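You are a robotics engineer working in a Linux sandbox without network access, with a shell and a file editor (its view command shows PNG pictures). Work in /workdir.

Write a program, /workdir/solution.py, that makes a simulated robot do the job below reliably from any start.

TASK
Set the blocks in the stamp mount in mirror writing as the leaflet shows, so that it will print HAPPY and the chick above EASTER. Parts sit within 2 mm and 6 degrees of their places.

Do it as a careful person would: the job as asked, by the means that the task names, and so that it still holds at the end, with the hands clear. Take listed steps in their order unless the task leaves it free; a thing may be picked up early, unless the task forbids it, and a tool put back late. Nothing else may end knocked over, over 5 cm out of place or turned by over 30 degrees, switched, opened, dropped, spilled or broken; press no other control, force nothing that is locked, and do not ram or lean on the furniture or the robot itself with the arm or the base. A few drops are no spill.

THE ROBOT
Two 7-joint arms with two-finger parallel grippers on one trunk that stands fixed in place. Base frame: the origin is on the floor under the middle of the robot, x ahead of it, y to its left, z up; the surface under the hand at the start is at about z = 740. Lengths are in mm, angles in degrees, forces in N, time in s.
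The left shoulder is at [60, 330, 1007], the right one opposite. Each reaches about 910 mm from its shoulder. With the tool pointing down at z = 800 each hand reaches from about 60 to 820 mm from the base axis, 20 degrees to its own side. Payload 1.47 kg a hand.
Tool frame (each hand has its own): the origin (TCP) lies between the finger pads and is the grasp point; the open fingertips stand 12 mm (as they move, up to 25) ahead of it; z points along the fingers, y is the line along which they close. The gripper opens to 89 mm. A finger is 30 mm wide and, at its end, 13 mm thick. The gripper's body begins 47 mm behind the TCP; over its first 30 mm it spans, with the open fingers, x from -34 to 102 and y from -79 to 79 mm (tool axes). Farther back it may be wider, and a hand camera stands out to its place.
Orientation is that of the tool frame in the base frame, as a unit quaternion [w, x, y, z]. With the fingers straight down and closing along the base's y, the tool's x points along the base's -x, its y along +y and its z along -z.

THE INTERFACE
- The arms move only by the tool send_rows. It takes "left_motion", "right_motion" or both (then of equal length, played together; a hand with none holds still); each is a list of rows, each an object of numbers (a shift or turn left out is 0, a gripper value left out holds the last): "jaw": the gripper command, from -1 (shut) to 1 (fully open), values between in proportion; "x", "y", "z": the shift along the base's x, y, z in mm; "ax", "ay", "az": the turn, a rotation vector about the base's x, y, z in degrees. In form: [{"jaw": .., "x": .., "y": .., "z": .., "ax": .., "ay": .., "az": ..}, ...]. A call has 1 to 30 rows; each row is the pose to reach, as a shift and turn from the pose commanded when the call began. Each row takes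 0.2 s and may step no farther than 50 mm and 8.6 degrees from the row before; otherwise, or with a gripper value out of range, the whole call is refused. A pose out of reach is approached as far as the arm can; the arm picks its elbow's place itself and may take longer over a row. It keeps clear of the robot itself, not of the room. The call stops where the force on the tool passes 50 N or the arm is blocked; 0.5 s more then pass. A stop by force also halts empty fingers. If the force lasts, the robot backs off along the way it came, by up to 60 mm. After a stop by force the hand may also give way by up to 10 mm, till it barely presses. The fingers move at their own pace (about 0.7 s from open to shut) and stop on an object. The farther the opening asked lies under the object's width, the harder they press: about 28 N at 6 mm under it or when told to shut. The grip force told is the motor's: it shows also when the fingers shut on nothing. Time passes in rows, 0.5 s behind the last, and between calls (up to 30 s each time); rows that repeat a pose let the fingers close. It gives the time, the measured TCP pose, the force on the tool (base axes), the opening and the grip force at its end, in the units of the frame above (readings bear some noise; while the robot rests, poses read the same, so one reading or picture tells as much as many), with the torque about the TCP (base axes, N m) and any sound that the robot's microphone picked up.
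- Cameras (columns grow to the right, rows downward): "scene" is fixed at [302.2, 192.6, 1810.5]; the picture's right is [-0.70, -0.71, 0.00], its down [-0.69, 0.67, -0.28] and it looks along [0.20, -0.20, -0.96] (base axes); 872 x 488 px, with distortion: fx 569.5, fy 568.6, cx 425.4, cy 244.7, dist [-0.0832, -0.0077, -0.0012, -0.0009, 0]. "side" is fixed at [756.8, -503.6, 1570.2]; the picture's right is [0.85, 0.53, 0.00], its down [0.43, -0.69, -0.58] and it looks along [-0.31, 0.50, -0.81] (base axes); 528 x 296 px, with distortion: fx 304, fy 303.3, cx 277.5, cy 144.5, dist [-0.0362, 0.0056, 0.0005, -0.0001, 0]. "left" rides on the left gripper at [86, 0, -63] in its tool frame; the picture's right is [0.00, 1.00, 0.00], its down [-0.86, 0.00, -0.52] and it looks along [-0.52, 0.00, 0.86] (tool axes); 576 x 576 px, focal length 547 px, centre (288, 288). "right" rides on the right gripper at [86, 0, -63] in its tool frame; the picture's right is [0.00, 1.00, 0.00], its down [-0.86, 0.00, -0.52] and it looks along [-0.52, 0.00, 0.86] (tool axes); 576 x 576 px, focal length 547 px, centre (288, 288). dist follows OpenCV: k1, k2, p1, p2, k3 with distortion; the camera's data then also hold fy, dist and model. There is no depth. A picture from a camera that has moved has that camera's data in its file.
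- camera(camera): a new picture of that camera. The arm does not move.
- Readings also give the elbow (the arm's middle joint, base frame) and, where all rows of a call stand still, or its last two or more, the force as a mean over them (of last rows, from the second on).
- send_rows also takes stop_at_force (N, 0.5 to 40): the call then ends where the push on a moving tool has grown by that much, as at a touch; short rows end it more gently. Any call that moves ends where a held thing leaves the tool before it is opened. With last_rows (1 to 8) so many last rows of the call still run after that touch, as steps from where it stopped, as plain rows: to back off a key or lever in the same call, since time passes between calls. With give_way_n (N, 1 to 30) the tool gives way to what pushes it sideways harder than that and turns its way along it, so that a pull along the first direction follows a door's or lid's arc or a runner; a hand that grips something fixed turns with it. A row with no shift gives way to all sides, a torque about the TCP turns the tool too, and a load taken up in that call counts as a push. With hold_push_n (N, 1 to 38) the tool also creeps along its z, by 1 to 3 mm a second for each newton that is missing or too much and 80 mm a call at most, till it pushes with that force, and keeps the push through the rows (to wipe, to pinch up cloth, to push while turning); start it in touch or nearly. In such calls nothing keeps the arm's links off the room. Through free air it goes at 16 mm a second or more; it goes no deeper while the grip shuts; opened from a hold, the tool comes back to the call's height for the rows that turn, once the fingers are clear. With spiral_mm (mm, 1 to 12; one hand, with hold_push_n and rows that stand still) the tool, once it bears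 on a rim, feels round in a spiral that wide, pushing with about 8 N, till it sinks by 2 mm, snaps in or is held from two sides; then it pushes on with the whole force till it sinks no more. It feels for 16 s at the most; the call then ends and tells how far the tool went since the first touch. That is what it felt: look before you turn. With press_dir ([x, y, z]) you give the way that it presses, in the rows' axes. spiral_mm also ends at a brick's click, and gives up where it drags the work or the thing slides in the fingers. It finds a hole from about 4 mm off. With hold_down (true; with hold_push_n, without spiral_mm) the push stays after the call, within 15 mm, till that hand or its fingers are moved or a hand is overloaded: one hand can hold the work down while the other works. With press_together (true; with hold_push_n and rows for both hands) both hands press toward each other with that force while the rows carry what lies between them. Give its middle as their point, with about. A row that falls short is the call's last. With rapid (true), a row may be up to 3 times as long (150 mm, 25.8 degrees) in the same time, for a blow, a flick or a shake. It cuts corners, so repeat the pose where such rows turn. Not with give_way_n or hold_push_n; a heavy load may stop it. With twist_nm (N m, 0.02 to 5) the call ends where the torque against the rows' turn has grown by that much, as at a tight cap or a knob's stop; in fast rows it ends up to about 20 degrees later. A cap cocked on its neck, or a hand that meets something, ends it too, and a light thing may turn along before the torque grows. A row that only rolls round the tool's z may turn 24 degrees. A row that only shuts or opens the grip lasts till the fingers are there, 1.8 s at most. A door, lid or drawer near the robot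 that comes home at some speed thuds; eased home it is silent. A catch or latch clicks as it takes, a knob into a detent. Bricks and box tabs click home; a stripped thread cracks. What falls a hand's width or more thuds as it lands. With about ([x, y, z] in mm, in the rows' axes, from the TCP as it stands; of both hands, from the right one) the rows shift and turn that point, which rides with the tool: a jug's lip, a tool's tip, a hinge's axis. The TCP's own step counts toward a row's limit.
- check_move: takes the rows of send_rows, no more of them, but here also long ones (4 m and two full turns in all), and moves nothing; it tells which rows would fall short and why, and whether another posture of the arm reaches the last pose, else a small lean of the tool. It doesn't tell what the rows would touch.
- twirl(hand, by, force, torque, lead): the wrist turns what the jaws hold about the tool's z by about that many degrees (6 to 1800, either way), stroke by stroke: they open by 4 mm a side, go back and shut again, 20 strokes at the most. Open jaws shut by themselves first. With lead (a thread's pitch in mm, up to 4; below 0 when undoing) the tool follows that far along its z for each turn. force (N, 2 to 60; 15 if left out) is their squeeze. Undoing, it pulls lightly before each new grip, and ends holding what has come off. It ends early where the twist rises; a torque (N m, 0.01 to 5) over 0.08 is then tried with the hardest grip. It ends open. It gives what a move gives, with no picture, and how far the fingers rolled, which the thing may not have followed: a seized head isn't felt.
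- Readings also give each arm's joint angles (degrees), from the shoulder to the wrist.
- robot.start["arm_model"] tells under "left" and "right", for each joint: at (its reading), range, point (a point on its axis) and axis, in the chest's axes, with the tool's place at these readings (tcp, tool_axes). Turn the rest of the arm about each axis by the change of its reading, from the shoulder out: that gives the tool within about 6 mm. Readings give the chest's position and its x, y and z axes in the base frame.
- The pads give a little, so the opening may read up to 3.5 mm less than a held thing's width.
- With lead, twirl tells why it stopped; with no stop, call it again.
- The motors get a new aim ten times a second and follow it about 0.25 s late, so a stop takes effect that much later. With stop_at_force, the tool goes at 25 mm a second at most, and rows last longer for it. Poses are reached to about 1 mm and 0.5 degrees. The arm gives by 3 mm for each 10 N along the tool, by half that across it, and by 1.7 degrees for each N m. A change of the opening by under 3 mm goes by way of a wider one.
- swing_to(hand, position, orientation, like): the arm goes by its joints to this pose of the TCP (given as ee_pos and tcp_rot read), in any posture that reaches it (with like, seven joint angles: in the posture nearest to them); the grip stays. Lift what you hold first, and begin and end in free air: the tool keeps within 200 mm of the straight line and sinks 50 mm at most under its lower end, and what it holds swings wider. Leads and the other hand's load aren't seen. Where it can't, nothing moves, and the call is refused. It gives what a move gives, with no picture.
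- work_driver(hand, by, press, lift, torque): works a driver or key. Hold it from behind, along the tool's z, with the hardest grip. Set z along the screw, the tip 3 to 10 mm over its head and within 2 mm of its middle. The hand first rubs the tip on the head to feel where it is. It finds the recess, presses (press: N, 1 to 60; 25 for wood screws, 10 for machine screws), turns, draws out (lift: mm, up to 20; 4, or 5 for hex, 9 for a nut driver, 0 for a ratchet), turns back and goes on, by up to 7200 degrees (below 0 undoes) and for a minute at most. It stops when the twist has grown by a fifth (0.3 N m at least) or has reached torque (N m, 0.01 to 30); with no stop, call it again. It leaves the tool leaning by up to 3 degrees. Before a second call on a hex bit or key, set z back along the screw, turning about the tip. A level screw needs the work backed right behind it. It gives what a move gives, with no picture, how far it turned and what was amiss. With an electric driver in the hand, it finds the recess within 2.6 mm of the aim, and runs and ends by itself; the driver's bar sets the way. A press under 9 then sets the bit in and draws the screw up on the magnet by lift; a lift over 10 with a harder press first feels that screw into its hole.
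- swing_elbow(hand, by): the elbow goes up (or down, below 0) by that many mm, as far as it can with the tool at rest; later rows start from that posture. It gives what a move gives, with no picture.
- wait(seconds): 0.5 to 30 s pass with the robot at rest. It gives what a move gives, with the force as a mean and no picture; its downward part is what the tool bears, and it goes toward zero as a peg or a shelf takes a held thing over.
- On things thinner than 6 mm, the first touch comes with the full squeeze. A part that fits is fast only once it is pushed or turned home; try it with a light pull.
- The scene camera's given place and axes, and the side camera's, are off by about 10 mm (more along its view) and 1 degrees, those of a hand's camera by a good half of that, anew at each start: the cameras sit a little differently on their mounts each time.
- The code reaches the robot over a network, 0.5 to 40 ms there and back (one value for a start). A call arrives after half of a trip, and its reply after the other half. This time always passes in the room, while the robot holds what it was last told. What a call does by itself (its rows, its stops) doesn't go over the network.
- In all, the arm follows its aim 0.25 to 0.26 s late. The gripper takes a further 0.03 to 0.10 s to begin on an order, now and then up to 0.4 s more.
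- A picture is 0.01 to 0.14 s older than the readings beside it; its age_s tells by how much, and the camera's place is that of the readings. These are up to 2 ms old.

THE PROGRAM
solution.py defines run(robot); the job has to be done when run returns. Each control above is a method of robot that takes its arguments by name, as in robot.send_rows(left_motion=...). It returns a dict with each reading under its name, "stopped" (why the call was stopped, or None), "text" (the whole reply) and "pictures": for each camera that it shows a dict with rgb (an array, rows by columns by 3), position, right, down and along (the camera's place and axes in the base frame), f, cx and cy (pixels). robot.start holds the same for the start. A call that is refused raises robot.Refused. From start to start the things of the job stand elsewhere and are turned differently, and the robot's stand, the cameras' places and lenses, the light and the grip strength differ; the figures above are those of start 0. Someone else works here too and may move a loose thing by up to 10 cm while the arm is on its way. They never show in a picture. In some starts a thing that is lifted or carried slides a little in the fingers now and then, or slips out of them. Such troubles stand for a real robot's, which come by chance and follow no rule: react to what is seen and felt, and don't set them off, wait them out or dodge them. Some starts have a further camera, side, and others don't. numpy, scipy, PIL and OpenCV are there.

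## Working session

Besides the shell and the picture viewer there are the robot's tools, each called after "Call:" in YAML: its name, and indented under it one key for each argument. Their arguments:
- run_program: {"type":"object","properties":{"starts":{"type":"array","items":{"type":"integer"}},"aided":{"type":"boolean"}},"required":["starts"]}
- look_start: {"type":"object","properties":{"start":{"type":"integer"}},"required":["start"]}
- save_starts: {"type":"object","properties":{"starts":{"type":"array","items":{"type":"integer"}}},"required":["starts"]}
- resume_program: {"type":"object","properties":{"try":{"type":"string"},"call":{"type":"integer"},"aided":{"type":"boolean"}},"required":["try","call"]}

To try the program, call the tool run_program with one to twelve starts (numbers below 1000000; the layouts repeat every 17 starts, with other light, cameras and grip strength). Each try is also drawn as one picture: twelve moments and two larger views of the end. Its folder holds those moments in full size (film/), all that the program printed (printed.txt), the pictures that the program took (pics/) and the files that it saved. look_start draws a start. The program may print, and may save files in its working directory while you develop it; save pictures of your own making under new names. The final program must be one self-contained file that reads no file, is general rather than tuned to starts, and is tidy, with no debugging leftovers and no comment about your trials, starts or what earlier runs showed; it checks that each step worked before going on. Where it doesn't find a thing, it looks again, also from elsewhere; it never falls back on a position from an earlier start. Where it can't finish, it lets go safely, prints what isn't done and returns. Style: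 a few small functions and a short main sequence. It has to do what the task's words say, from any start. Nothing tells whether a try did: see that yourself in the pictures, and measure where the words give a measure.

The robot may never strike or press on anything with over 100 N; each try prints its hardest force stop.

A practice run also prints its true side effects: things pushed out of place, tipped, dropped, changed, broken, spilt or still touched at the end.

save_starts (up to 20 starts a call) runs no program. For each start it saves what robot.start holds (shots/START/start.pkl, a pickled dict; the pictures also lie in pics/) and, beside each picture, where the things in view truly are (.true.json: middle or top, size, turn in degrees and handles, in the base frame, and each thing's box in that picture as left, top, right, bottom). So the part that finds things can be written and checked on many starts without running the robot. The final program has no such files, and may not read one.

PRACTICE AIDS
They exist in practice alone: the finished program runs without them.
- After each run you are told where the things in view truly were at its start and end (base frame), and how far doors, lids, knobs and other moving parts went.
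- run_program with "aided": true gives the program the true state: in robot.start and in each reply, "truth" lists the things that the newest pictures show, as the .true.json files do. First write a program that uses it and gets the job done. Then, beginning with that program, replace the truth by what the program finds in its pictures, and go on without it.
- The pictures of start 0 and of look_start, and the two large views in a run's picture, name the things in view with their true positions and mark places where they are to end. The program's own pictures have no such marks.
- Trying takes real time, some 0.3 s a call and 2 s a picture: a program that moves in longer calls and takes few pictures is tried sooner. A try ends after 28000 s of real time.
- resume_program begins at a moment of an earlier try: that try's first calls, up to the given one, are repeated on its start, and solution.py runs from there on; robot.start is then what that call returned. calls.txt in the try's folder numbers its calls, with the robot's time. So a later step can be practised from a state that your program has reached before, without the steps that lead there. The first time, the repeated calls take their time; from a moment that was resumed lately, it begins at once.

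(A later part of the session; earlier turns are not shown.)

```bash
cd /workdir; mkdir -p src; cat > src/a_head.py <<'E'
"""Set the letter blocks in the stamp mount, in mirror writing and in the leaflet's order.

Lengths are in mm and angles in degrees. A pose is a 4x4 matrix. A block's frame lies in its
middle, with z out of its face and y towards the head of its letter. The mount's frame lies on its
top, amid the pockets, with x away from the red stripe.
"""
import itertools

import cv2
import numpy as np
from scipy.ndimage import map_coordinates
from scipy.optimize import least_squares
from scipy.spatial.transform import Rotation

TEXT = "HAPPY*EASTER"  # the star stands for the chick
SAME_WHEN_TURNED = "HS"

BLOCK = np.array([10.5, 13.5, 15.0])  # half sizes
PLATE = np.array([9.9, 12.9, 15.2])  # the white face: half sizes and height
BOWL = [(6.2, -9.3), (6.2, 9.3), (-2.4, 9.3), (-5.6, 7.3), (-6.2, 4.2), (-5.6, 1.0), (-2.4, -0.9),
        (6.2, -0.9)]
HOOK = [(-6.2, 6.5), (-3.1, 9.3), (3.1, 9.3), (6.2, 6.3), (6.2, 3.4), (3.2, 1.0), (0, 0)]
STROKES = {
    "H": [[(-6.2, -9.3), (-6.2, 9.3)], [(6.2, -9.3), (6.2, 9.3)], [(-6.2, 0), (6.2, 0)]],
    "A": [[(-6.2, -9.3), (0, 9.3), (6.2, -9.3)], [(-4, -3.3), (4, -3.3)]],
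    "P": [BOWL],
    "Y": [[(-6.2, 9.3), (0, 0.2), (6.2, 9.3)], [(0, 0.2), (0, -9.3)]],
    "E": [[(-6.2, 9.3), (6.2, 9.3), (6.2, -9.3), (-6.2, -9.3)], [(6.2, 0), (-3.7, 0)]],
    "S": [HOOK, [(-x, -y) for x, y in HOOK]],
    "T": [[(-6.2, 9.3), (6.2, 9.3)], [(0, 9.3), (0, -9.3)]],
    "R": [BOWL, [(-0.6, -0.9), (-6.2, -9.3)]],
    "*": [[(-1.3, -7), (-1.3, -9.7)], [(3.1, -7), (3.1, -9.7)]],
}
CHICK_OVALS = [((-2.3, 6.2), (3.9, 3.9)), ((0.8, -2.1), (6.8, 5.25))]
CHICK_TIPS = [[(-9.2, 6.5), (-5.8, 7.7), (-5.8, 5.2)], [(9, 2.9), (5, 1.7), (6.4, -0.3)]]

POCKETS = [np.array([x, 27.0 * (k - 2.5), 0.0]) for x in (26.0, -26.0) for k in range(6)]
POCKET = np.array([14.0, 11.0, 14.0])  # half length, half width, depth
STRIPE = (np.array([-53.45, 0.0, 0.0]), np.array([4.0, 85.0]))  # middle, half sizes
MOUNT = (np.array([-1.0, 0.0, -19.0]), np.array([60.0, 95.0, 19.0]))
TABLE_Z = 740.0
BOARD_THICKNESS = 8.0

CAMERA_AT = np.array([86.1, 0.0, -63.3])  # in the tool frame
CAMERA_AXES = np.array([[0, -0.8559, -0.5171], [1, 0, 0], [0, -0.5171, 0.8559]])


# ---------------------------------------------------------------- geometry

def shift(x=0.0, y=0.0, z=0.0):
    pose = np.eye(4)
    pose[:3, 3] = x, y, z
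    return pose


def turn(x=0.0, y=0.0, z=0.0):
    pose = np.eye(4)
    pose[:3, :3] = Rotation.from_rotvec([x, y, z], degrees=True).as_matrix()
    return pose


def nudge(six):
    return shift(*six[:3]) @ turn(*six[3:6])


def make_pose(axes, place):
    pose = shift(*place)
    pose[:3, :3] = Rotation.from_matrix(axes).as_matrix()
    return pose


def inverse(pose):
    return np.linalg.inv(pose)


def apply(pose, points):
    return points @ pose[:3, :3].T + pose[:3, 3]


def turn_between(a, b):
    """The rotation vector, in base axes, that turns pose a into pose b."""
    return Rotation.from_matrix(b[:3, :3] @ a[:3, :3].T).as_rotvec(degrees=True)


def distance(a, b):
    return np.linalg.norm(a[:3, 3] - b[:3, 3])


def angle(a, b):
    return np.linalg.norm(turn_between(a, b))


def heading(vector):
    return np.degrees(np.arctan2(vector[1], vector[0]))


def tilt(pose):
    return np.degrees(np.arccos(np.clip(pose[2, 2], -1, 1)))


def unit(vectors):
    return vectors / np.linalg.norm(vectors, axis=-1, keepdims=True)

E
cat > src/b_vision.py <<'E'

# ---------------------------------------------------------------- pictures and outlines

class View:
    """A hand camera's picture and the pose from which it was taken."""

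    def __init__(self, picture, tcp, error):
        axes = np.array([picture[k] for k in ("right", "down", "along")]).T
        self.tool = make_pose(axes @ CAMERA_AXES.T, tcp)
        self.rgb = cv2.GaussianBlur(picture["rgb"].astype(np.float32), (0, 0), 0.6)
        self.centre = np.array([picture["cx"], picture["cy"]]) - 0.5
        self.given_f = picture["f"]
        self.correct(error)

    def correct(self, error):
        """Allow for the camera's shift, turn and focal length error (per cent)."""
        self.pose = self.tool @ make_pose(CAMERA_AXES, CAMERA_AT) @ nudge(error)
        self.place = self.pose[:3, 3]
        self.f = self.given_f * (1 + error[6] / 100)

    def project(self, points):
        local = (points - self.place) @ self.pose[:3, :3]
        return self.f * local[..., :2] / np.maximum(local[..., 2:], 1.0) + self.centre

    def rays(self, pixels):
        local = np.c_[(pixels - self.centre) / self.f, np.ones(len(pixels))]
        return local @ self.pose[:3, :3].T

    def on_level(self, pixels, z):
        rays = self.rays(pixels)
        return self.place + rays * (z - self.place[2]) / np.minimum(rays[:, 2:], -0.05)

    def holds(self, pixels, margin):
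        size = np.array(self.rgb.shape[1::-1])
        return np.all((pixels > margin) & (pixels < size - 1 - margin), axis=-1)

    def colours(self, pixels):
        where = [pixels[..., 1], pixels[..., 0]]
        return np.stack([map_coordinates(self.rgb[..., k], where, order=1, mode="nearest")
                         for k in range(3)], axis=-1)


def rectangle(middle, half, step, sign):
    """Outline rows: a point, the way along the edge, the way out, and the sign of the step in
    brightness on the way out (0 where only the colour is known to change)."""
    rows = []
    for axis, side in itertools.product((0, 1), (-1, 1)):
        out, along = side * np.eye(3)[axis], np.eye(3)[1 - axis]
        reach = half[1 - axis] - 1.5
        for t in np.linspace(-reach, reach, int(2 * reach / step) + 2):
            rows.append(np.r_[middle + out * half[axis] + along * t, along, out, sign])
    return np.array(rows)


def find_edges(view, pose, outline, span):
    """The picture's edges within span pixels of an outline: model points, pixels, normals."""
    points = apply(pose, outline[:, :3])
    at = view.project(points)
    along = unit(view.project(points + outline[:, 3:6] @ pose[:3, :3].T * 0.1) - at)
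    out = view.project(points + outline[:, 6:9] @ pose[:3, :3].T * 0.1) - at
    normals = along[:, ::-1] * [1, -1]
    normals *= np.where(np.sum(normals * out, axis=1) < 0, -1, 1)[:, None]
    steps = np.arange(-span - 1, span + 1.01, 0.5)
    line = at[:, None] + normals[:, None] * steps[:, None]
    profile = sum(view.colours(line + along[:, None] * t) for t in (-1, 0, 1)) / 3
    change = profile[:, 2:] - profile[:, :-2]
    steps, sign = steps[1:-1], outline[:, 9:]
    strength = np.where(sign == 0, np.linalg.norm(change, axis=2) / 1.7,
                        sign * change[..., 1:].mean(axis=2))
    peak = (strength[:, 1:-1] >= strength[:, :-2]) & (strength[:, 1:-1] > strength[:, 2:])
    rank = strength[:, 1:-1] * peak / (1 + (steps[1:-1] / span) ** 2)
    best, rows = rank.argmax(axis=1) + 1, np.arange(len(at))
    before, top, after = (strength[rows, best + k] for k in (-1, 0, 1))
    offset = steps[best] + 0.25 * (after - before) / np.maximum(2 * top - before - after, 1e-6)
    good = (rank.max(axis=1) > 2.0) & view.holds(at, 4)
    return outline[good, :3], (at + normals * offset[:, None])[good], normals[good]


def edge_errors(view, pose, edges):
    points, pixels, normals = edges
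    return np.sum((view.project(apply(pose, points)) - pixels) * normals, axis=1)


def fit_pose(view, pose, outline, spans, spread):
    """Move a pose till its outline lies on the picture's edges. The spread says how far each of
    its six freedoms is expected to be off. Gives the pose and the share of edges that agree."""
    six, spread = np.zeros(6), np.asarray(spread, float)
    for span in spans:
        now = pose @ nudge(six)
        edges = find_edges(view, now, outline(view, now), span)
        for _ in range(4):
            errors = edge_errors(view, pose @ nudge(six), edges)
            slope = np.stack([edge_errors(view, pose @ nudge(six + d), edges) - errors
                              for d in 0.01 * np.eye(6)], axis=1) / 0.01
            weighted = slope.T / (1 + (errors / (0.25 * span)) ** 2)
            six = six - np.linalg.solve(weighted @ slope + np.diag(spread ** -2),
                                        weighted @ errors + six / spread ** 2)
    pose = pose @ nudge(six)
    rows = outline(view, pose)
    visible = view.holds(view.project(apply(pose, rows[:, :3])), 4).sum()
    return pose, np.sum(abs(edge_errors(view, pose, edges)) < 1.0) / max(visible, 20)


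# ---------------------------------------------------------------- finding the blocks

def draw_face(letter, scale=20):
    """The face of a block, true where it is red; rows run against y."""
    def pixels(points):
        return np.round((np.array(points) * [1, -1] + [10, 13]) * scale - 0.5).astype(np.int32)

    face = np.zeros((26 * scale, 20 * scale), np.uint8)
    cv2.polylines(face, [pixels(s) for s in STROKES[letter]], False, 1, int(2.5 * scale))
    if letter == "*":
        for middle, half in CHICK_OVALS:
            size = [int(h * scale) for h in half]
            cv2.ellipse(face, pixels(middle).tolist(), size, 0, 0, 360, 1, -1)
        cv2.fillPoly(face, [pixels(t) for t in CHICK_TIPS], 1)
    return face


def letter_outline(letter, scale=20):
    height = PLATE[2] + (0.55 if letter == "*" else 0.2)
    rows = []
    for contour in cv2.findContours(draw_face(letter), cv2.RETR_LIST, cv2.CHAIN_APPROX_NONE)[0]:
        line = ((contour[:, 0] + 0.5) / scale - [10, 13]) * [1, -1]
        ahead, behind = unit(np.roll(line, -12, 0) - line), unit(line - np.roll(line, 12, 0))
        for point, a, b in list(zip(line, ahead, behind))[::24]:
            if a @ b > 0.85:
                x, y = unit(a + b)
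                rows.append([*point, height, x, y, 0, y, -x, 0, 1])
    return np.array(rows)


def standardise(rows):
    rows = rows - rows.mean(axis=-1, keepdims=True)
    return rows / (np.linalg.norm(rows, axis=-1, keepdims=True) + 1e-6)


def face_pattern(letter):
    small = cv2.resize(1.0 - draw_face(letter), (20, 26), interpolation=cv2.INTER_AREA)
    return standardise(cv2.GaussianBlur(small, (0, 0), 0.7)[1:-1, 1:-1].ravel())


LETTERS = list(STROKES)
PATTERNS = np.array([face_pattern(k) for k in LETTERS])
FACE_GRID = np.array([[x, y, PLATE[2]] for y in np.arange(11.5, -12, -1)
                      for x in np.arange(-8.5, 9)])
FACE_CORNERS = PLATE * [[-1, 1, 1], [1, 1, 1], [1, -1, 1], [-1, -1, 1]]
FACE_OUTLINES = {k: np.r_[letter_outline(k), rectangle(PLATE * [0, 0, 1], PLATE, 1.5, -1)]
                 for k in LETTERS}


def body_outline(view, pose):
    """The edges of a block's body that stand against the background, those of its face aside."""
    eye = apply(inverse(pose), view.place)
    rows = []
    for axis, a, b in itertools.product(range(3), (-1, 1), (-1, 1)):
        first, second = (axis + 1) % 3, (axis + 2) % 3
        sides = a * np.eye(3)[first] + b * np.eye(3)[second]
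        if sides[2] <= 0 and (a * eye[first] > BLOCK[first]) != (b * eye[second] > BLOCK[second]):
            along, middle = np.eye(3)[axis], sides * (BLOCK - 0.2)
            rows += [np.r_[middle + along * t, along, sides, 0]
                     for t in np.arange(2 - BLOCK[axis], BLOCK[axis] - 1.5, 1.2)]
    return np.reshape(rows, (-1, 10))


def block_outline(letter):
    return lambda view, pose: np.r_[FACE_OUTLINES[letter], body_outline(view, pose)]


def likeness(view, pose, letter):
    """How well the picture shows this letter, red on white, on a block at this pose."""
    colours = view.colours(view.project(apply(pose, FACE_GRID)))
    pattern = PATTERNS[LETTERS.index(letter)]
    ink, ground = (np.median(colours[part], axis=0) + 1 for part in (pattern < -0.04, pattern > 0.02))
    if ink[0] / ink[1] < 1.25 * ground[0] / ground[1]:
        return 0.0
    return standardise(colours[:, 1] / (colours[:, 0] + 20)) @ pattern


def white_quads(view):
    """Four-cornered patches that are whiter than what surrounds them."""
    whiteness = np.log(view.rgb.min(axis=2) + 8)
    neutral = whiteness - np.log(view.rgb.max(axis=2) + 8)
    quads = []
    for image, levels in ((whiteness, np.arange(3.9, 5.55, 0.13)),
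                          (neutral, np.arange(-0.45, -0.05, 0.07))):
        for level in levels:
            mask = (image > level).astype(np.uint8)
            for contour in cv2.findContours(mask, cv2.RETR_LIST, cv2.CHAIN_APPROX_SIMPLE)[0]:
                hull = cv2.convexHull(contour)
                area = cv2.contourArea(hull)
                if len(hull) < 4 or not 100 < area < 30000:
                    continue
                quad = cv2.approxPolyN(hull.astype(np.float32), 4).reshape(-1, 2)
                if len(quad) == 4 and area > 0.85 * cv2.contourArea(quad):
                    quad = quad + 0.5 * unit(quad - quad.mean(axis=0))
                    quads.append(quad if cv2.contourArea(quad, True) > 0 else quad[::-1])
    return quads


def read_quad(view, quad):
    """The likeliest letter in a patch: score, letter and the corners in the face's order."""
    best = (-1.0, None, None)
    for k in range(4):
        corners = np.ascontiguousarray(np.roll(quad, k, axis=0), np.float32)
        warp = cv2.getPerspectiveTransform(FACE_CORNERS[:, :2].astype(np.float32), corners)
        pixels = cv2.perspectiveTransform(FACE_GRID[None, :, :2].astype(np.float32), warp)
        colours = cv2.remap(view.rgb, pixels, None, cv2.INTER_LINEAR)[0]
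        scores = PATTERNS @ standardise(colours[:, 1] / (colours[:, 0] + 20))
        if scores.max() > best[0]:
            best = (scores.max(), LETTERS[scores.argmax()], corners)
    return best


def upright_guess(view, corners):
    """The pose of an upright block whose face has these corners in the picture."""
    flat = view.on_level(corners, view.place[2] - 1) - view.place
    across = flat[1] + flat[2] - flat[0] - flat[3]
    up = flat[0] + flat[1] - flat[2] - flat[3]
    height = 4 * np.sqrt(PLATE[0] * PLATE[1] / (abs(np.cross(across, up)[2]) + 1e-12))
    way = unit(across) + np.cross(unit(up), [0, 0, 1])
    return shift(*view.place + flat.mean(axis=0) * height) @ turn(z=heading(way)) @ shift(z=-PLATE[2])


def leaning_guesses(view, corners):
    """The two poses, leaning in any way, that give a face these corners in the picture."""
    lens = np.array([[view.f, 0, view.centre[0]], [0, view.f, view.centre[1]], [0, 0, 1]])
    _, turns, places, _ = cv2.solvePnPGeneric(FACE_CORNERS * [1, 1, 0], corners.astype(float), lens,
                                              None, flags=cv2.SOLVEPNP_IPPE)
    return [view.pose @ nudge(np.r_[p.ravel(), np.degrees(t.ravel())]) @ shift(z=-PLATE[2])
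            for t, p in zip(turns, places) if np.isfinite(t).all() and np.isfinite(p).all()]


def fit_block(view, letter, corners):
    """The best pose for a face; a block counts as upright unless it clearly is not."""
    span = max(2.0, np.linalg.norm(corners[0] - corners[2]) / 20)
    spans, outline = (span, span * 0.7, 1.5), block_outline(letter)
    pose, support = fit_pose(view, upright_guess(view, corners), outline, spans,
                             [20, 20, 20, 0.02, 0.02, 10])
    fits = [(support + 0.12, pose)]
    if support < 0.85:
        for guess in leaning_guesses(view, corners):
            pose, support = fit_pose(view, guess, outline, spans, [20, 20, 20, 10, 10, 10])
            fits.append((support, pose))
    return max(fits, key=lambda fit: fit[0])


def find_blocks(view):
    """Letter and pose of each block whose face shows in the picture."""
    readings = sorted((read_quad(view, q) for q in white_quads(view)), key=lambda r: -r[0])
    found, tried = [], []
    for score, letter, corners in readings:
        middle, size = corners.mean(axis=0), np.linalg.norm(corners[0] - corners[2])
        if score < 0.55 or sum(np.linalg.norm(middle - m) < 0.3 * size for m in tried) >= 3:
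            continue
        tried.append(middle)
        support, pose = fit_block(view, letter, corners)
        if (support > 0.6 and likeness(view, pose, letter) > 0.75
                and TABLE_Z - 15 < pose[2, 3] < TABLE_Z + 120):
            found.append((letter, pose))
            tried += [middle] * 2
    return found

E
cat > dev/tv.py <<'E'
import sys,json,pickle,time,glob
import numpy as np, cv2
exec(open('src/a_head.py').read()+open('src/b_vision.py').read())
np.set_printoptions(precision=1,suppress=True,linewidth=150)
def truth(s):
    T=[t for t in json.load(open(f'shots/{s}/pics/000_scene.true.json'))['things'] if 'block' in t['name']]
    assert len(T)==12; return list(zip(TEXT,T))
if __name__=='__main__':
  tot=miss=0
  for s in map(int,sys.argv[1:]) if sys.argv[1:] else range(17):
    d=pickle.load(open(f'shots/{s}/start.pkl','rb')); T=truth(s)
    for h in ('left','right'):
        v=View(d['pictures'][h],d[h+'_ee_pos'],np.r_[np.zeros(6),.4]); t0=time.time(); F=find_blocks(v); dt=time.time()-t0
        out=[];used=set()
        for L,p in F:
            px=v.project(apply(p,np.array([0,0,15.])))
            i=np.argmin([np.linalg.norm(v.project(np.array(t['centre'])+[0,0,15.])-px) for _,t in T]); l,t=T[i]
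            e=p[:3,3]-t['centre']; dy=(heading(p[:3,0])-t['yaw']+180)%360-180
            if l in 'HS': dy=(dy+90)%180-90
            if np.linalg.norm(v.project(np.array(t['centre'])+[0,0,15.])-px)>25: out.append(f'FALSE {L} {p[:3,3]} {px} tilt {tilt(p):.0f}'); continue
            used.add(i)
            if L!=l or abs(dy)>4 or abs(tilt(p)-t['tilt'])>6 or np.linalg.norm(e)>20: out.append(f'BAD {l}->{L} {e} {dy:.0f} tilt {tilt(p):.0f}')
        for i,(l,t) in enumerate(T):
            px=v.project(np.array(t['centre'])+[0,0,15.])
            if v.holds(px,28):
                tot+=1
                if i not in used: miss+=1; out.append(f'miss {l} {px}')
        print(s,h,len(F),f'{dt:.1f}s',*out,sep=' | ')
  print(tot,miss)
E
python3 dev/tv.py
```

```text
0 | left | 8 | 3.6s | FALSE * [911.5  67.5 737.8] [156.4 564.9] tilt 21
0 | right | 6 | 7.0s | FALSE * [990.1  65.1 729.6] [456.7 562.8] tilt 84
1 | left | 4 | 0.9s
1 | right | 7 | 7.7s
2 | left | 7 | 9.1s
2 | right | 6 | 5.2s
3 | left | 5 | 4.8s
3 | right | 2 | 9.1s
4 | left | 4 | 3.7s
4 | right | 4 | 10.9s | FALSE A [ 945.1 -203.6  809.4] [485.  563.9] tilt 75 | FALSE E [ 969.  -222.9  784.2] [457.5 558.8] tilt 63
5 | left | 3 | 9.0s
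5 | right | 4 | 4.1s | BAD S->S [  9.    8.8 -17.4] -1 tilt 0
6 | left | 2 | 3.5s
6 | right | 5 | 11.1s
7 | left | 7 | 7.5s | FALSE * [731.5 144.  789.2] [261.4 494.3] tilt 0
7 | right | 5 | 6.1s
8 | left | 4 | 3.9s
8 | right | 7 | 2.5s
9 | left | 6 | 5.3s | BAD P->P [ 10.4   9.6 -16.1] 1 tilt 0 | BAD R->R [ 11.2  11.1 -15.5] -1 tilt 0 | BAD A->A [ 13.9   9.4 -19.4] -0 tilt 0 | BAD T->T [ 14.    9.4 -15.8] -1 tilt 0
9 | right | 5 | 8.4s
10 | left | 2 | 6.4s
10 | right | 7 | 6.8s
11 | left | 7 | 4.5s
11 | right | 5 | 1.2s
12 | left | 5 | 5.4s | miss R [ 42.2 453.3]
12 | right | 7 | 10.9s | miss Y [ 28.2 439.9]
13 | left | 3 | 2.5s
13 | right | 6 | 11.2s | FALSE * [767.2 157.  810.6] [495.3 525.9] tilt 0
14 | left | 5 | 8.3s | FALSE * [1016.1  -42.2  730.2] [169.6 564.8] tilt 85
14 | right | 5 | 7.9s
15 | left | 2 | 8.3s
15 | right | 7 | 3.8s | BAD S->S [ 11.7  -2.4 -16.5] 1 tilt 0
16 | left | 6 | 4.0s | BAD P->P [  6.2  -1.1 -19.6] 1 tilt 0 | BAD A->A [  6.5   1.2 -20.6] 0 tilt 0 | BAD T->T [ 10.9  -0.1 -23.8] 1 tilt 0 | BAD R->R [  9.2   0.5 -22.3] -0 tilt 0 | BAD S->S [  9.2  -3.9 -24.3] -0 tilt 0 | BAD A->A [  9.7   0.2 -22.6] -0 tilt 0
16 | right | 9 | 3.1s | BAD A->A [ 16.4  -2.7 -13.5] -6 tilt 4
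165 2
```

```bash
cd /workdir; python3 - <<'E'
import re
a=open('src/a_head.py').read()
a=a.replace("from scipy.ndimage import map_coordinates\n","")
a=a.replace("pose[:3, :3] = Rotation.from_rotvec([x, y, z], degrees=True).as_matrix()","pose[:3, :3] = cv2.Rodrigues(np.radians([x, y, z], dtype=float))[0]")
open('src/a_head.py','w').write(a)
b=open('src/b_vision.py').read()
b=b.replace('''        where = [pixels[..., 1], pixels[..., 0]]
        return np.stack([map_coordinates(self.rgb[..., k], where, order=1, mode="nearest")
                         for k in range(3)], axis=-1)
''','''        table = pixels.reshape(len(pixels), -1, 2).astype(np.float32)
        found = cv2.remap(self.rgb, table, None, cv2.INTER_LINEAR, borderMode=cv2.BORDER_REPLICATE)
        return found.reshape(*pixels.shape[:-1], 3)
''')
b=b.replace('''        warp = cv2.getPerspectiveTransform(FACE_CORNERS[:, :2].astype(np.float32), corners)
        pixels = cv2.perspectiveTransform(FACE_GRID[None, :, :2].astype(np.float32), warp)
        colours = cv2.remap(view.rgb, pixels, None, cv2.INTER_LINEAR)[0]
''','''        warp = cv2.getPerspectiveTransform(FACE_CORNERS[:, :2].astype(np.float32), corners)
        colours = view.colours(cv2.perspectiveTransform(FACE_GRID[None, :, :2], warp)[0])
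''')
i=b.index('def body_outline'); j=b.index('def block_outline')
b=b[:i]+'''BODY_OUTLINE = np.array([
    np.r_[sides * (BLOCK - 0.2) + t * (sides == 0), sides == 0, sides, 0]
    for sides in map(np.array, itertools.product((-1, 0, 1), (-1, 0, 1), (-1, 0)))
    if np.count_nonzero(sides) == 2
    for t in np.linspace(-0.85, 0.85, 18) * BLOCK[sides == 0]])


def body_outline(view, pose):
    """The edges of a block's body that stand against the background, those of its face aside."""
    eye = apply(inverse(pose), view.place)
    faces_seen = BODY_OUTLINE[:, 6:9] * eye > BLOCK
    return BODY_OUTLINE[faces_seen.sum(axis=1) == 1]


'''+b[j:]
b=b.replace('''def white_quads(view):
    """Four-cornered patches that are whiter than what surrounds them."""''','''def white_quads(view, wanted):
    """Four-cornered patches that are whiter than what surrounds them, at wanted pixels."""''')
b=b.replace('''                if len(hull) < 4 or not 100 < area < 30000:''','''                if len(hull) < 4 or not 100 < area < 30000 or not wanted(hull.mean(axis=0)):''')
b=b.replace('''def find_blocks(view):
    """Letter and pose of each block whose face shows in the picture."""
    readings = sorted((read_quad(view, q) for q in white_quads(view)), key=lambda r: -r[0])''','''def find_blocks(view, wanted):
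    """Letter and pose of each block whose face shows in the wanted part of the picture."""
    readings = sorted((read_quad(view, q) for q in white_quads(view, wanted)), key=lambda r: -r[0])''')
b+='''
# ---------------------------------------------------------------- finding the mount

POCKET_OUTLINES = [rectangle(p, POCKET, 4, 1) for p in POCKETS]
STRIPE_OUTLINE = rectangle(*STRIPE, 4, 1)
MOUNT_OUTLINE = np.concatenate(POCKET_OUTLINES + [STRIPE_OUTLINE])


def stripe_guesses(view, z):
    """Poses of the mount that would explain a long red stripe in the picture."""
    redness = view.rgb[..., 0] / (view.rgb[..., 1] + 10)
    for level in (1.9, 1.55, 2.3):
        mask = (redness > level).astype(np.uint8)
        for contour in cv2.findContours(mask, cv2.RETR_LIST, cv2.CHAIN_APPROX_SIMPLE)[0]:
            flat = view.on_level(contour[:, 0], z)[:, :2].astype(np.float32)
            middle, size, way = cv2.minAreaRect(flat)
            if 150 < max(size) < 190 and 4 < min(size) < 14:
                for half_turn in (0, 180):
                    yaw = way + half_turn + (90 if size[0] > size[1] else 0)
                    guess = shift(*middle, z) @ turn(z=yaw) @ shift(*-STRIPE[0])
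                    closer = (1 - 2 * STRIPE[1][1] / max(size)) * (view.place - [*middle, z])
                    yield shift(*closer) @ guess


def find_mount(view, outline):
    """The mount's pose, if its stripe and enough of the given outline show in the picture."""
    for guess in stripe_guesses(view, TABLE_Z + BOARD_THICKNESS + 2 * MOUNT[1][2]):
        scale = view.f / np.linalg.norm(guess[:3, 3] - view.place)
        pose, support = fit_pose(view, guess, lambda *_: outline, (3 * scale, 1.5 * scale, 2, 1.5),
                                 [10, 10, 10, 0.3, 0.3, 3])
        if support > 0.6:
            return pose
    return None


def calibrate(sightings, outline):
    """The camera's error and the mount's pose that agree best with all (view, pose) sightings."""
    edges = [find_edges(view, pose, outline, 1.5) for view, pose in sightings]
    start = sightings[0][1]
    spread = np.array([8, 8, 8, 1, 1, 1, 0.5, 50, 50, 50, 2, 2, 5])

    def errors(guess):
        for view, _ in sightings:
            view.correct(guess[:7])
        pose = start @ nudge(guess[7:])
        return np.concatenate([edge_errors(view, pose, e) for (view, _), e in zip(sightings, edges)]
                              + [guess / spread])

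    rough = least_squares(errors, np.zeros(13)).x
    best = least_squares(errors, rough, loss="soft_l1", f_scale=0.5)
    return best.x[:7], start @ nudge(best.x[7:]), np.median(abs(best.fun))

'''
open('src/b_vision.py','w').write(b)
t=open('dev/tv.py').read()
t=t.replace("F=find_blocks(v);","mx=[t for t in json.load(open(f'shots/{s}/pics/000_scene.true.json'))['things'] if 'mount' in t['name']][0]['centre'][0]; F=find_blocks(v,lambda px:v.on_level(px,778)[0,0]<mx+250);")
open('dev/tv.py','w').write(t)
E
python3 dev/tv.py | cut -c1-100 | grep -E 'FALSE|miss|^[0-9]+ [0-9]+$|^[0-3] '
cat > dev/tc.py <<'E'
import sys; sys.path.append('dev')
from tv import *
np.set_printoptions(precision=2)
L=pickle.load(open('runs/004_start0/log.pkl','rb'))
def mk(l,e): return View(l[2]['pictures'][l[1]],l[3][l[1]+'_ee_pos'],e)
E={}
for tag,h in(('mount','right'),('lmount','left')):
    S=[]
    for l in L:
        if l[0]==tag:
            v=mk(l,np.zeros(7)); p=find_mount(v,MOUNT_OUTLINE); print(None if p is None else p[:3,3])
            if p is not None: S.append((v,p))
    t=time.time(); e,m,r=calibrate(S,MOUNT_OUTLINE); print(e,m[:3,3],turn_between(np.eye(4),m),r,time.time()-t); E[h]=e
R={}
for l in L:
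    if l[0][0]=='g':
        v=mk(l,E[l[1]]); t=time.time()
        for k,p in find_blocks(v,lambda px:np.linalg.norm(px-288)<60):
            q,s=fit_pose(v,p,block_outline(k),(2,1.5),[20,20,20,10,10,10])
            print(k,p[:3,3],f'{heading(p[:3,0]):.1f} {tilt(p):.1f} free',q[:3,3],turn_between(p,q),f'{s:.2f} lik {likeness(v,p,k):.2f} {time.time()-t:.1f}s')
E
python3 dev/tc.py
```

```text
0 | left | 7 | 1.4s
0 | right | 5 | 0.7s
1 | left | 4 | 0.8s
1 | right | 7 | 2.6s
2 | left | 7 | 0.7s
2 | right | 6 | 1.4s
3 | left | 5 | 0.8s
3 | right | 2 | 0.4s
12 | left | 5 | 1.4s | miss R [ 42.2 453.3]
12 | right | 7 | 1.7s | miss Y [ 28.2 439.9]
165 2
[500.36  24.73 793.93]
[500.07  26.04 793.6 ]
[499.87  22.55 793.35]
[501.6   26.15 793.43]
[498.27  26.16 792.98]
[ 3.21 -2.9   6.63  0.19 -0.7  -0.31  0.26] [500.98  25.39 785.74] [0.09 0.17 0.25] 0.2804246232901393 0.30623435974121094
[502.85  26.06 783.41]
[501.93  23.34 783.33]
[502.99  25.13 783.35]
[500.02  27.3  783.58]
[501.23  27.67 783.4 ]
[ 3.95  1.44 -2.81  0.25 -0.51 -0.77  0.12] [500.94  25.36 786.04] [0.11 0.16 0.26] 0.33874577354208546 0.2865722179412842
T [394.15  68.18 761.52] 50.9 0.0 free [394.12  67.89 761.58] [-1.13  0.1   0.02] 1.00 lik 0.98 0.1s
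T [394.15  68.39 761.48] 50.9 0.0 free [394.08  68.46 761.45] [ 0.28  0.26 -0.01] 1.00 lik 0.97 0.1s
P [382.22  21.42 761.96] 81.8 0.0 free [382.52  21.37 762.12] [-0.18 -1.16 -0.04] 0.72 lik 0.97 0.1s
P [382.19  21.27 761.56] 81.9 0.0 free [381.75  21.43 761.43] [ 0.6   1.74 -0.  ] 0.96 lik 0.97 0.1s
E [346.03 -99.24 749.73] 169.3 0.0 free [347.01 -99.58 753.69] [-0.76 -1.97 -0.09] 0.72 lik 0.97 0.1s
E [346.63 -99.66 753.46] 169.1 0.0 free [ 347.24 -100.58  753.89] [-3.58 -2.29  0.16] 0.80 lik 0.97 0.2s
* [ 537.64 -102.09  762.95] -91.8 10.3 free [ 537.6  -102.34  762.91] [-0.97  0.15  0.52] 0.63 lik 0.98 0.2s
* [ 540.25 -101.38  762.61] -91.4 0.0 free [ 539.76 -102.32  761.83] [-3.75  1.57 -0.46] 0.87 lik 0.98 0.2s
S [ 617.78 -171.24  758.84] 18.1 0.0 free [ 618.88 -171.51  761.5 ] [-1.08 -2.75 -0.36] 0.70 lik 0.97 0.1s
S [ 618.23 -171.6   761.59] -162.3 0.0 free [ 618.5  -171.32  761.72] [ 1.1  -0.99 -0.1 ] 0.80 lik 0.96 0.1s
Y [600.78  39.16 757.17] -28.2 0.0 free [601.88  39.1  761.35] [-0.45 -2.09 -0.04] 0.58 lik 0.96 0.1s
Y [601.26  39.39 762.05] -28.2 0.0 free [602.44  39.13 762.44] [-0.99 -4.54 -0.19] 0.78 lik 0.96 0.1s
H [649.36  40.31 762.68] 14.9 0.0 free [649.55  40.32 763.07] [ 0.07 -0.58 -0.11] 0.93 lik 0.98 0.1s
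H [649.55  40.11 763.16] 15.0 0.0 free [648.62  39.96 762.55] [-0.9   3.31  0.03] 0.92 lik 0.97 0.1s
A [501.66 224.19 767.42] -60.6 0.0 free [503.49 223.73 768.84] [-1.45 -6.84  0.09] 0.69 lik 0.96 0.1s
A [501.03 224.23 763.15] -60.0 0.0 free [499.12 224.07 763.27] [-0.75  7.55  0.06] 0.97 lik 0.97 0.1s
A [501.67 223.94 760.91] -60.3 0.0 free [501.53 223.98 761.28] [-0.19 -0.45  0.08] 0.92 lik 0.97 0.1s
T [393.75  67.68 761.08] 51.1 0.0 free [393.74  67.7  761.16] [-0.18  0.04  0.02] 0.98 lik 0.96 0.2s
P [381.81  20.68 760.81] 81.9 0.0 free [381.79  20.66 760.94] [-0.46  0.11 -0.06] 0.95 lik 0.97 0.1s
E [ 346.18 -100.48  752.44] 169.2 0.0 free [ 346.1  -100.39  752.67] [-0.26  0.42 -0.34] 0.90 lik 0.97 0.2s
* [ 539.93 -102.69  760.61] -92.9 0.0 free [ 539.97 -102.7   760.81] [-0.62 -0.23  0.25] 0.87 lik 0.95 0.1s
S [ 617.88 -172.54  760.36] 17.8 0.0 free [ 617.93 -172.5   760.46] [-0.16 -0.37 -0.03] 0.98 lik 0.96 0.1s
Y [600.98  38.39 761.14] -28.1 0.0 free [600.97  38.4  761.21] [-0.18  0.05  0.  ] 0.94 lik 0.95 0.1s
Y [600.71  38.73 760.78] -28.2 0.0 free [600.71  38.74 760.83] [-0.09  0.   -0.  ] 0.93 lik 0.95 0.2s
R [692.08 216.36 763.68] -3.8 0.0 free [692.36 216.   763.84] [-1.39 -1.04  0.07] 1.00 lik 0.98 0.1s
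R [691.87 216.45 762.74] -3.7 0.0 free [692.19 216.28 762.89] [-0.65 -1.19  0.03] 1.00 lik 0.98 0.1s
R [692.   217.21 761.64] -3.5 0.0 free [691.96 217.29 761.6 ] [0.31 0.17 0.05] 0.87 lik 0.98 0.1s
```

```bash
cd /workdir; python3 - <<'E'
b=open('src/b_vision.py').read()
b=b.replace('''    faces_seen = BODY_OUTLINE[:, 6:9] * eye > BLOCK
    return BODY_OUTLINE[faces_seen.sum(axis=1) == 1]
''','''    facing = (BODY_OUTLINE[:, 6:9] * eye - BLOCK) / np.linalg.norm(eye)
    return BODY_OUTLINE[(np.sum(facing > 0, axis=1) == 1) & (facing.max(axis=1) > 0.15)]
''')
open('src/b_vision.py','w').write(b)
E
cat > dev/dims.py <<'E'
exec(open('dev/tc.py').read().split('R={}')[0])
for l in L:
    if l[0][0]=='g':
        v=mk(l,E[l[1]])
        for k,p in find_blocks(v,lambda px:np.linalg.norm(px-288)<60):
            z=(755 if k=='E' else 763)+m[2,3]-786+(-.3 if l[1]=='right' else 0)
            top=apply(p,np.array([[0,0,15.]])); c=v.on_level(v.project(top),z+15)[0]
            p=shift(c[0],c[1],z)@turn(z=heading(p[:3,0]))
            groups=[letter_outline(k),rectangle(PLATE*[0,0,1],PLATE,1.5,-1),body_outline(v,p)]
            out=[]
            for g in groups:
                if len(g)<5: out.append(''); continue
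                P,px,n=find_edges(v,p,g,2.5)
                idx=[np.argmin(np.linalg.norm(g[:,:3]-q,axis=1)) for q in P]; N=g[idx,6:9]*[1,1,0]
                if g is groups[0]:
                    f=lambda x:edge_errors(v,p@nudge([x[0],x[1],0,0,0,x[2]]),(P*[1+x[3]/100,1+x[4]/100,1]+N*x[5],px,n))
                    r=least_squares(f,np.zeros(6),loss='cauchy',f_scale=.3); out.append(f'glyph {r.x[:2]} sc {r.x[3:5]} w {r.x[5]:.2f}')
                else:
                    f=lambda x:np.r_[edge_errors(v,p@shift(x[0],x[1]),(P+N*[x[2],x[3],0],px,n)),x*.1]
                    r=least_squares(f,np.zeros(4),loss='cauchy',f_scale=.3); out.append(f'{r.x[:2]} grow {r.x[2:]}')
            e=apply(inverse(p),v.place)
            print(k,unit(e)[:2],*out,sep=' | ')
E
python3 dev/dims.py | tail -28
```

```text
[ 3.95  1.44 -2.81  0.25 -0.51 -0.77  0.12] [500.94  25.36 786.04] [0.11 0.16 0.26] 0.33874577354208546 0.3232870101928711
T | [ 0.03 -0.05] | glyph [0.03 0.04] sc [-2.56 -1.73] w 0.09 | [-0.01  0.01] grow [-0.05 -0.11] | 
T | [ 0.03 -0.06] | glyph [0.02 0.02] sc [-1.8  -1.55] w 0.10 | [-0.  0.] grow [-0.1  -0.13] | 
P | [-0.01 -0.06] | glyph [ 0.04 -0.01] sc [-0.3  -1.72] w 0.10 | [-0.12  0.05] grow [ 0.1  -0.11] | 
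P | [-0.01 -0.07] | glyph [ 0.04 -0.02] sc [-0.56 -1.63] w 0.11 | [0.   0.03] grow [-0.08 -0.14] | 
E | [-0.06 -0.  ] | glyph [-0.   -0.03] sc [-1.18 -1.56] w 0.11 | [-0.    0.09] grow [-0.13  0.03] | 
E | [-0.07  0.  ] | glyph [-0.01 -0.05] sc [-1.1  -1.69] w 0.12 | [-0.01  0.08] grow [-0.16 -0.02] | 
* | [0.01 0.07] | glyph [-0.19  0.17] sc [-1.95 -1.03] w 0.05 | [ 0.17 -0.08] grow [ 0.1  -0.06] | 
* | [0.01 0.08] | glyph [-0.08  0.08] sc [-2.01 -0.91] w 0.08 | [ 0.22 -0.11] grow [ 0.15 -0.07] | 
S | [ 0.07 -0.03] | glyph [-0.02  0.03] sc [-4.82 -1.55] w 0.10 | [ 0.01 -0.04] grow [-0.1 -0.1] | 
S | [-0.07  0.04] | glyph [-0.08 -0.01] sc [-4.67 -1.46] w 0.11 | [-0.  0.] grow [-0.09 -0.08] | 
Y | [0.07 0.02] | glyph [-0.   -0.41] sc [-1.03  3.53] w 0.08 | [0.01 0.01] grow [-0.13  0.03] | 
Y | [0.07 0.02] | glyph [ 0.   -0.45] sc [-1.62  3.84] w 0.10 | [-0.01 -0.  ] grow [-0.13  0.01] | 
H | [ 0.06 -0.03] | glyph [0.02 0.1 ] sc [-0.23 -1.6 ] w 0.09 | [-0.02 -0.17] grow [0.   0.14] | 
H | [ 0.06 -0.03] | glyph [0.04 0.15] sc [-0.52 -1.77] w 0.10 | [-0.07 -0.11] grow [0.02 0.13] | 
A | [0.05 0.04] | glyph [-0.13 -0.16] sc [-0.47 -2.1 ] w 0.10 | [ 0.19 -0.32] grow [0.27 0.03] | 
A | [0.07 0.03] | glyph [0.05 0.12] sc [-0.06 -1.53] w 0.10 | [-0.04 -0.07] grow [ 0.04 -0.01] | 
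A | [-0.39 -0.29] | glyph [0.1 0.1] sc [ 1.2 -0.6] w 0.11 | [-0.02 -0.11] grow [-0.14 -0.06] | [0.31 0.25] grow [-0.09 -0.04]
T | [0.39 0.29] | glyph [-0.07 -0.06] sc [ 1.5  -1.37] w 0.09 | [0.02 0.14] grow [-0.13 -0.02] | [-0.19 -0.19] grow [-0.14 -0.05]
P | [0.48 0.05] | glyph [-0.15 -0.03] sc [ 0.3  -2.21] w 0.14 | [0.05 0.02] grow [-0.18 -0.18] | [-0.25 -0.09] grow [-0.25 -0.01]
E | [ 0.07 -0.48] | glyph [-0.06  0.12] sc [-2.09 -1.28] w 0.19 | [ 0.   -0.05] grow [-0.13 -0.2 ] | [-0.25  0.25] grow [ 0.25 -0.25]
* | [-0.49 -0.  ] | glyph [0.12 0.06] sc [-0.74 -3.19] w 0.28 | [-0.04 -0.12] grow [-0.17 -0.16] | [0.3  0.07] grow [-0.3  -0.05]
S | [0.17 0.45] | glyph [-0.07 -0.1 ] sc [-5.6 -1.2] w 0.15 | [-0.01  0.05] grow [-0.15 -0.18] | [ 0.03 -0.25] grow [-0.03 -0.25]
Y | [-0.21  0.43] | glyph [ 0.06 -0.71] sc [-0.85  5.09] w 0.09 | [-0.03  0.05] grow [-0.1  -0.17] | [ 0.09 -0.19] grow [ 0.09 -0.19]
Y | [-0.21  0.42] | glyph [ 0.06 -0.64] sc [-1.18  4.19] w 0.09 | [-0.03  0.05] grow [-0.13 -0.21] | [ 0.06 -0.19] grow [ 0.06 -0.19]
R | [ 0.03 -0.02] | glyph [0.03 0.06] sc [-0.61 -1.76] w 0.02 | [0.01 0.02] grow [0.07 0.09] | 
R | [ 0.03 -0.03] | glyph [0.01 0.06] sc [-0.94 -2.24] w 0.04 | [0.01 0.02] grow [-0.01  0.03] | 
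R | [ 0.01 -0.47] | glyph [0.01 0.05] sc [-1.01 -1.24] w 0.03 | [-0.02 -0.47] grow [-0.04  0.24] | [0.11 0.19] grow [ 0.   -0.19]
```

```bash
cd /workdir; cat > dev/dims2.py <<'E'
exec(open('dev/tc.py').read().split('R={}')[0])
pts={}
for l in L:
    if l[0][0]=='g':
        v=mk(l,E[l[1]])
        for k,p in find_blocks(v,lambda px:np.linalg.norm(px-288)<60):
            if np.linalg.norm(unit(apply(inverse(p),v.place))[:2])>.2: continue
            z=(755 if k=='E' else 763)+m[2,3]-786+(-.3 if l[1]=='right' else 0)
            top=apply(p,np.array([[0,0,15.]])); c=v.on_level(v.project(top),z+15)[0]
            p=shift(c[0],c[1],z)@turn(z=heading(p[:3,0]))
            g=letter_outline(k)
            P,px,n=find_edges(v,p,g,3)
            q=apply(inverse(p),v.on_level(px,z+(15.4 if k!='*' else 16.3)))[:,:2]
            pts.setdefault(k,[]).append(q)
def sdf(q,strokes):
    d=[]
    for s in strokes:
        s=np.array(s,float)
        for a,b in zip(s[:-1],s[1:]):
            t=np.clip((q-a)@(b-a)/((b-a)@(b-a)),0,1); d.append(np.linalg.norm(q-a-t[:,None]*(b-a),axis=1))
    return np.min(d,0)
M={'H':(lambda w,h:[[(-w,-h),(-w,h)],[(w,-h),(w,h)],[(-w,0),(w,0)]],[6.2,9.2]),
'A':(lambda w,h,y:[[(-w,-h),(0,h),(w,-h)],[(-4,y),(4,y)]],[6.2,9.2,-3.3]),
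'Y':(lambda w,h,y:[[(-w,h),(0,y),(w,h)],[(0,y),(0,-h)]],[6.2,9.2,0]),
'E':(lambda w,h,x:[[(-w,h),(w,h),(w,-h),(-w,-h)],[(w,0),(x,0)]],[6.2,9.2,-3.7]),
'T':(lambda w,h:[[(-w,h),(w,h)],[(0,h),(0,-h)]],[6.2,9.2]),
'P':(lambda w,h,a,b,c,d,e,f,g,i,j:[[(w,-h),(w,h),(a,h),(b,c),(d,e),(f,g),(i,j),(w,j)]],[6.2,9.2,-2.4,-5.6,7.3,-6.2,4.2,-5.6,1,-2.4,-.9]),
'R':(lambda w,h,a,b,c,d,e,f,g,i,j,k:[[(w,-h),(w,h),(a,h),(b,c),(d,e),(f,g),(i,j),(w,j)],[(k,j),(-w,-h)]],[6.2,9.2,-2.4,-5.6,7.3,-6.2,4.2,-5.6,1,-2.4,-.9,-.6]),
'S':(lambda *x:[np.r_[np.reshape(x,(-1,2)),-np.reshape(x,(-1,2))[::-1]]],np.ravel(HOOK[:-1]))}
for k,(f,x0) in M.items():
    q=np.concatenate(pts[k])
    r=least_squares(lambda x:sdf(q-x[:2],f(*x[3:]))-x[2],np.r_[0,0,1.3,x0],loss='cauchy',f_scale=.1); print(k,r.x,np.median(abs(r.fun)))
q=np.concatenate(pts['*'])
def ch(x):
    h=np.linalg.norm(q-x[:2],axis=1)-x[2]; b=(np.linalg.norm((q-x[3:5])/x[5:7],axis=1)-1)*6
    l=sdf(q,[[(x[7],-7),(x[7],x[9])],[(x[8],-7),(x[8],x[9])]])-1.33
    return np.min([h,b,l],0)
r=least_squares(ch,[-2.3,6.2,3.9,.8,-2.1,6.8,5.25,-1.3,3.1,-9.7],loss='cauchy',f_scale=.1); print(r.x,np.median(abs(r.fun)))
E
python3 dev/dims2.py | tail -9
```

```text
H [0.05 0.11 1.34 6.18 9.08] 0.01829414826761744
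A [ 0.02  0.11  1.37  6.14  9.1  -3.33] 0.0708202083497218
Y [ 0.02 -1.15  1.33  6.12 10.41  0.83] 0.016734309835474526
E [ 0.03 -0.04  1.35  6.12  9.17 -3.66] 0.018601743370862955
T [0.05 0.06 1.32 5.86 9.15] 0.011028228606857704
P [-3.56  0.06  1.34  9.8   9.08  1.22 -1.92  7.21 -2.54  4.24 -1.95  0.89  1.23 -1.  ] 0.027132555585161366
R [ 0.1   0.12  1.27  6.1   9.07 -2.61 -5.57  7.22 -6.22  4.18 -5.58  0.91 -2.66 -0.98 -0.66] 0.021481298206045274
S [-0.01  0.    1.33 -5.79  6.48 -3.04  9.16  3.13  9.15  5.86  6.39  5.86  3.25  3.17  0.96] 0.02022876429524323
[-2.45  6.3   3.89  0.7  -1.9   6.69  5.19 -1.33  2.93 -9.36] 0.06193182271929987
```

```bash
cd /workdir; python3 - <<'E'
a=open('src/a_head.py').read()
i=a.index('PLATE = '); j=a.index('POCKETS = ')
a=a[:i]+'''PLATE = np.array([9.8, 12.8, 15.2])  # the white face: half sizes and height
W, H = 6.13, 9.13  # half sizes of a letter's centre lines
BOWL = [(W, -H), (W, H), (-2.4, H), (-5.5, 7.25), (-W, 4.25), (-5.5, 0.92), (-2.4, -0.95), (W, -0.95)]
HOOK = [(-5.83, 6.45), (-3.08, H), (3.08, H), (5.85, 6.4), (5.85, 3.25), (3.17, 0.96), (0, 0)]
STROKES = {
    "H": [[(-W, -H), (-W, H)], [(W, -H), (W, H)], [(-W, 0), (W, 0)]],
    "A": [[(-W, -H), (0, H), (W, -H)], [(-4, -3.3), (4, -3.3)]],
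    "P": [BOWL],
    "Y": [[(-W, H), (0, -0.35), (W, H)], [(0, -0.35), (0, -H)]],
    "E": [[(-W, H), (W, H), (W, -H), (-W, -H)], [(W, 0), (-3.66, 0)]],
    "S": [HOOK, [(-x, -y) for x, y in HOOK]],
    "T": [[(-5.86, H), (5.86, H)], [(0, H), (0, -H)]],
    "R": [BOWL, [(-0.6, -0.95), (-W, -H)]],
    "*": [[(-1.33, -7), (-1.33, -9.36)], [(2.93, -7), (2.93, -9.36)]],
}
STROKE_WIDTH = 2.65
CHICK_OVALS = [((-2.45, 6.3), (3.9, 3.9)), ((0.7, -1.9), (6.7, 5.2))]
CHICK_TIPS = [[(-9.2, 6.5), (-5.8, 7.7), (-5.8, 5.2)], [(8.9, 2.9), (5, 1.7), (6.3, -0.3)]]

'''+a[j:]
open('src/a_head.py','w').write(a)
b=open('src/b_vision.py').read()
b=b.replace("False, 1, int(2.5 * scale))","False, 1, int(STROKE_WIDTH * scale))").replace("(BLOCK - 0.2)","(BLOCK - 0.3)")
b+='''
# ---------------------------------------------------------------- finding the leaflet

def paper_foot(view, mount):
    """Points, in the mount's frame, where white paper first shows on the table beyond the board."""
    xs, ys = np.meshgrid(np.arange(150.0, 400, 2), np.arange(-500.0, 500, 5))
    grid = np.stack([xs, ys, np.full_like(xs, TABLE_LEVEL)], axis=-1)
    pixels = view.project(apply(mount, grid))
    colours = view.colours(pixels)
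    wood = np.median(colours[:, :20, 2] / (colours[:, :20, 0] + 1))
    white = (colours[..., 2] > (wood + 0.2) * colours[..., 0]) & (colours.min(axis=2) > 75)
    inside = view.holds(pixels, 2)
    begins = inside[:, :-3] & ~white[:, :-3] & inside[:, 3:]
    begins &= white[:, 1:-2] & white[:, 2:-1] & white[:, 3:]
    rows = np.flatnonzero(begins.any(axis=1))
    return grid[rows, begins[rows].argmax(axis=1)]


def leaflet_box(points):
    """The leaning leaflet as a box in the mount's frame, from the longest line in its foot points."""
    best = (15, None)
    for yaw in np.arange(-30, 30.5, 1.0):
        local = apply(turn(z=-yaw), points)
        for x in np.unique(np.round(local[:, 0])):
            near = local[abs(local[:, 0] - x) < 2.5, 1]
            if len(near) > best[0]:
                low, high = np.percentile(near, [3, 97])
                best = (len(near), (yaw, x, (low + high) / 2, max((high - low) / 2 + 20, 215)))
    if best[1] is None:
        return None
    yaw, x, y, half_width = best[1]
    pose = turn(z=yaw) @ shift(x, y, TABLE_LEVEL) @ turn(y=LEAFLET_LEAN) @ shift(40, 0, 150)
    return pose, np.array([40, half_width, 170])

'''
open('src/b_vision.py','w').write(b)
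a=open('src/a_head.py').read()
a=a.replace('''TABLE_Z = 740.0
BOARD_THICKNESS = 8.0
''','''BOARD = (np.array([29.0, 0.0, -42.0]), np.array([170.0, 420.0, 4.0]))
BOARD_LEVEL, TABLE_LEVEL = -38.0, -46.0  # in the mount's frame
TABLE_Z = 740.0
LEAFLET_LEAN = 25.0
''')
open('src/a_head.py','w').write(a)
b=open('src/b_vision.py').read()
b=b.replace("TABLE_Z + BOARD_THICKNESS + 2 * MOUNT[1][2]","TABLE_Z - TABLE_LEVEL")
open('src/b_vision.py','w').write(b)
E
python3 dev/tc.py | tail -11
cat > dev/tl.py <<'E'
import sys; sys.path.append('dev')
from tv import *
for s in range(17):
    d=pickle.load(open(f'shots/{s}/start.pkl','rb')); th=[t for f in glob.glob(f'shots/{s}/pics/*true.json') for t in json.load(open(f))['things']]
    m=shift(*[t for t in th if 'mount' in t['name']][0]['centre'])@shift(1,0,19)
    P=np.concatenate([paper_foot(View(d['pictures'][h],d[h+'_ee_pos'],np.zeros(7)),m) for h in('left','right')])
    b=leaflet_box(P); lf=[t for t in th if 'leaf' in t['name']]
    if b: f=m@b[0]@shift(-40,0,-150); print(s,len(P),f[:3,3],round(heading(f[:3,1])-90),b[1][1],(lf[0]['centre'][0]-96.5,lf[0]['centre'][1],lf[0]['yaw']+90) if lf else '',d['left_joint angles'][6],d['right_joint angles'][6])
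    else: print(s,None)
# slope of the leaflet: corners seen in the scene and side pictures
E
python3 dev/tl.py
```

```text
A [501.06 224.23 762.08] -60.3 0.0 free [500.92 224.26 762.46] [-0.24 -0.4   0.08] 0.99 lik 0.96 0.1s
T [393.76  68.36 762.17] 51.1 0.0 free [393.76  68.45 762.42] [-0.35 -0.08  0.06] 0.99 lik 0.95 0.2s
P [381.83  21.44 762.08] 81.9 0.0 free [381.82  21.39 762.26] [-0.53  0.07 -0.03] 0.99 lik 0.96 0.1s
E [346.22 -99.69 753.84] 169.2 0.0 free [346.15 -99.53 754.29] [-0.45  0.37 -0.13] 0.98 lik 0.96 0.2s
* [ 539.95 -101.95  761.82] -92.9 0.0 free [ 540.02 -102.01  761.97] [-0.71 -0.39  0.55] 0.89 lik 0.94 0.1s
S [ 617.9  -171.82  761.65] 17.4 0.0 free [ 617.94 -171.68  762.06] [-0.45 -0.09  0.12] 1.00 lik 0.96 0.2s
Y [601.03  39.   762.19] -28.3 0.0 free [601.14  38.83 762.1 ] [-0.56 -0.45  0.11] 1.00 lik 0.95 0.1s
Y [600.75  39.3  761.8 ] -28.3 0.0 free [600.82  39.19 761.75] [-0.38 -0.31  0.11] 1.00 lik 0.96 0.2s
R [692.16 216.32 765.34] -3.7 0.0 free [692.1  216.24 765.38] [-0.33  0.22  0.01] 0.98 lik 0.97 0.1s
R [691.92 216.41 764.02] -3.6 0.0 free [691.97 216.33 764.06] [-0.33 -0.2   0.  ] 0.99 lik 0.96 0.1s
R [691.96 216.41 762.97] -3.5 0.0 free [691.9  216.7  762.65] [0.45 0.3  0.17] 0.86 lik 0.97 0.1s
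0 138 [751.7 -82.5 740. ] -3 215  -156.1 -142.2
1 106 [728.3 -45.  740. ] 5 215  155.3 -141.3
2 145 [705.1   8.7 740. ] -6 217.56384779998714  -140.4 -140.1
3 148 [680.7 119.5 740. ] -3 215  -148.7 -138.3
4 89 [ 659.2 -137.5  740. ] -2 215 (659.5, -127.0, -3.0) -146.8 153.2
5 110 [713.4  -2.5 740. ] 2 215  -140.2 158.1
6 113 [ 658.5 -130.   740. ] -3 215 (647.5, -116.0, -3.0) -153.2 -138.9
7 132 [650.9 -97.5 740. ] 2 215 (655.5, -20.0, 2.0) -138.9 -138.6
8 97 [777.  137.5 740. ] 0 215  -153.1 -139.1
9 116 [ 723. -135.  740.] 0 217.7 (719.5, -140.0, 0.0) -138.5 -136.5
10 147 [789.9  32.5 740. ] -1 215 (772.5, -7.0, -3.0) -154.1 -140.3
11 139 [ 861.  -104.8  740. ] 7 215  -138.9 -139.2
12 138 [795.2  -5.1 740. ] 5 219.0845790485168  -136.1 -141.3
13 124 [718.4  -5.  740. ] -2 215.2603463250456  -143.3 -139.4
14 142 [771.8 -72.3 740. ] -13 215 (765.5, -77.0, -13.0) -150.0 -137.2
15 114 [734.6  -5.1 740. ] -2 215 (730.5, -21.0, -2.0) -154.2 -139.0
16 132 [ 869.3 -192.5  740. ] 2 215  -140.6 -139.3<string>:104: RuntimeWarning: invalid value encountered in divide
<string>:104: RuntimeWarning: invalid value encountered in divide
```

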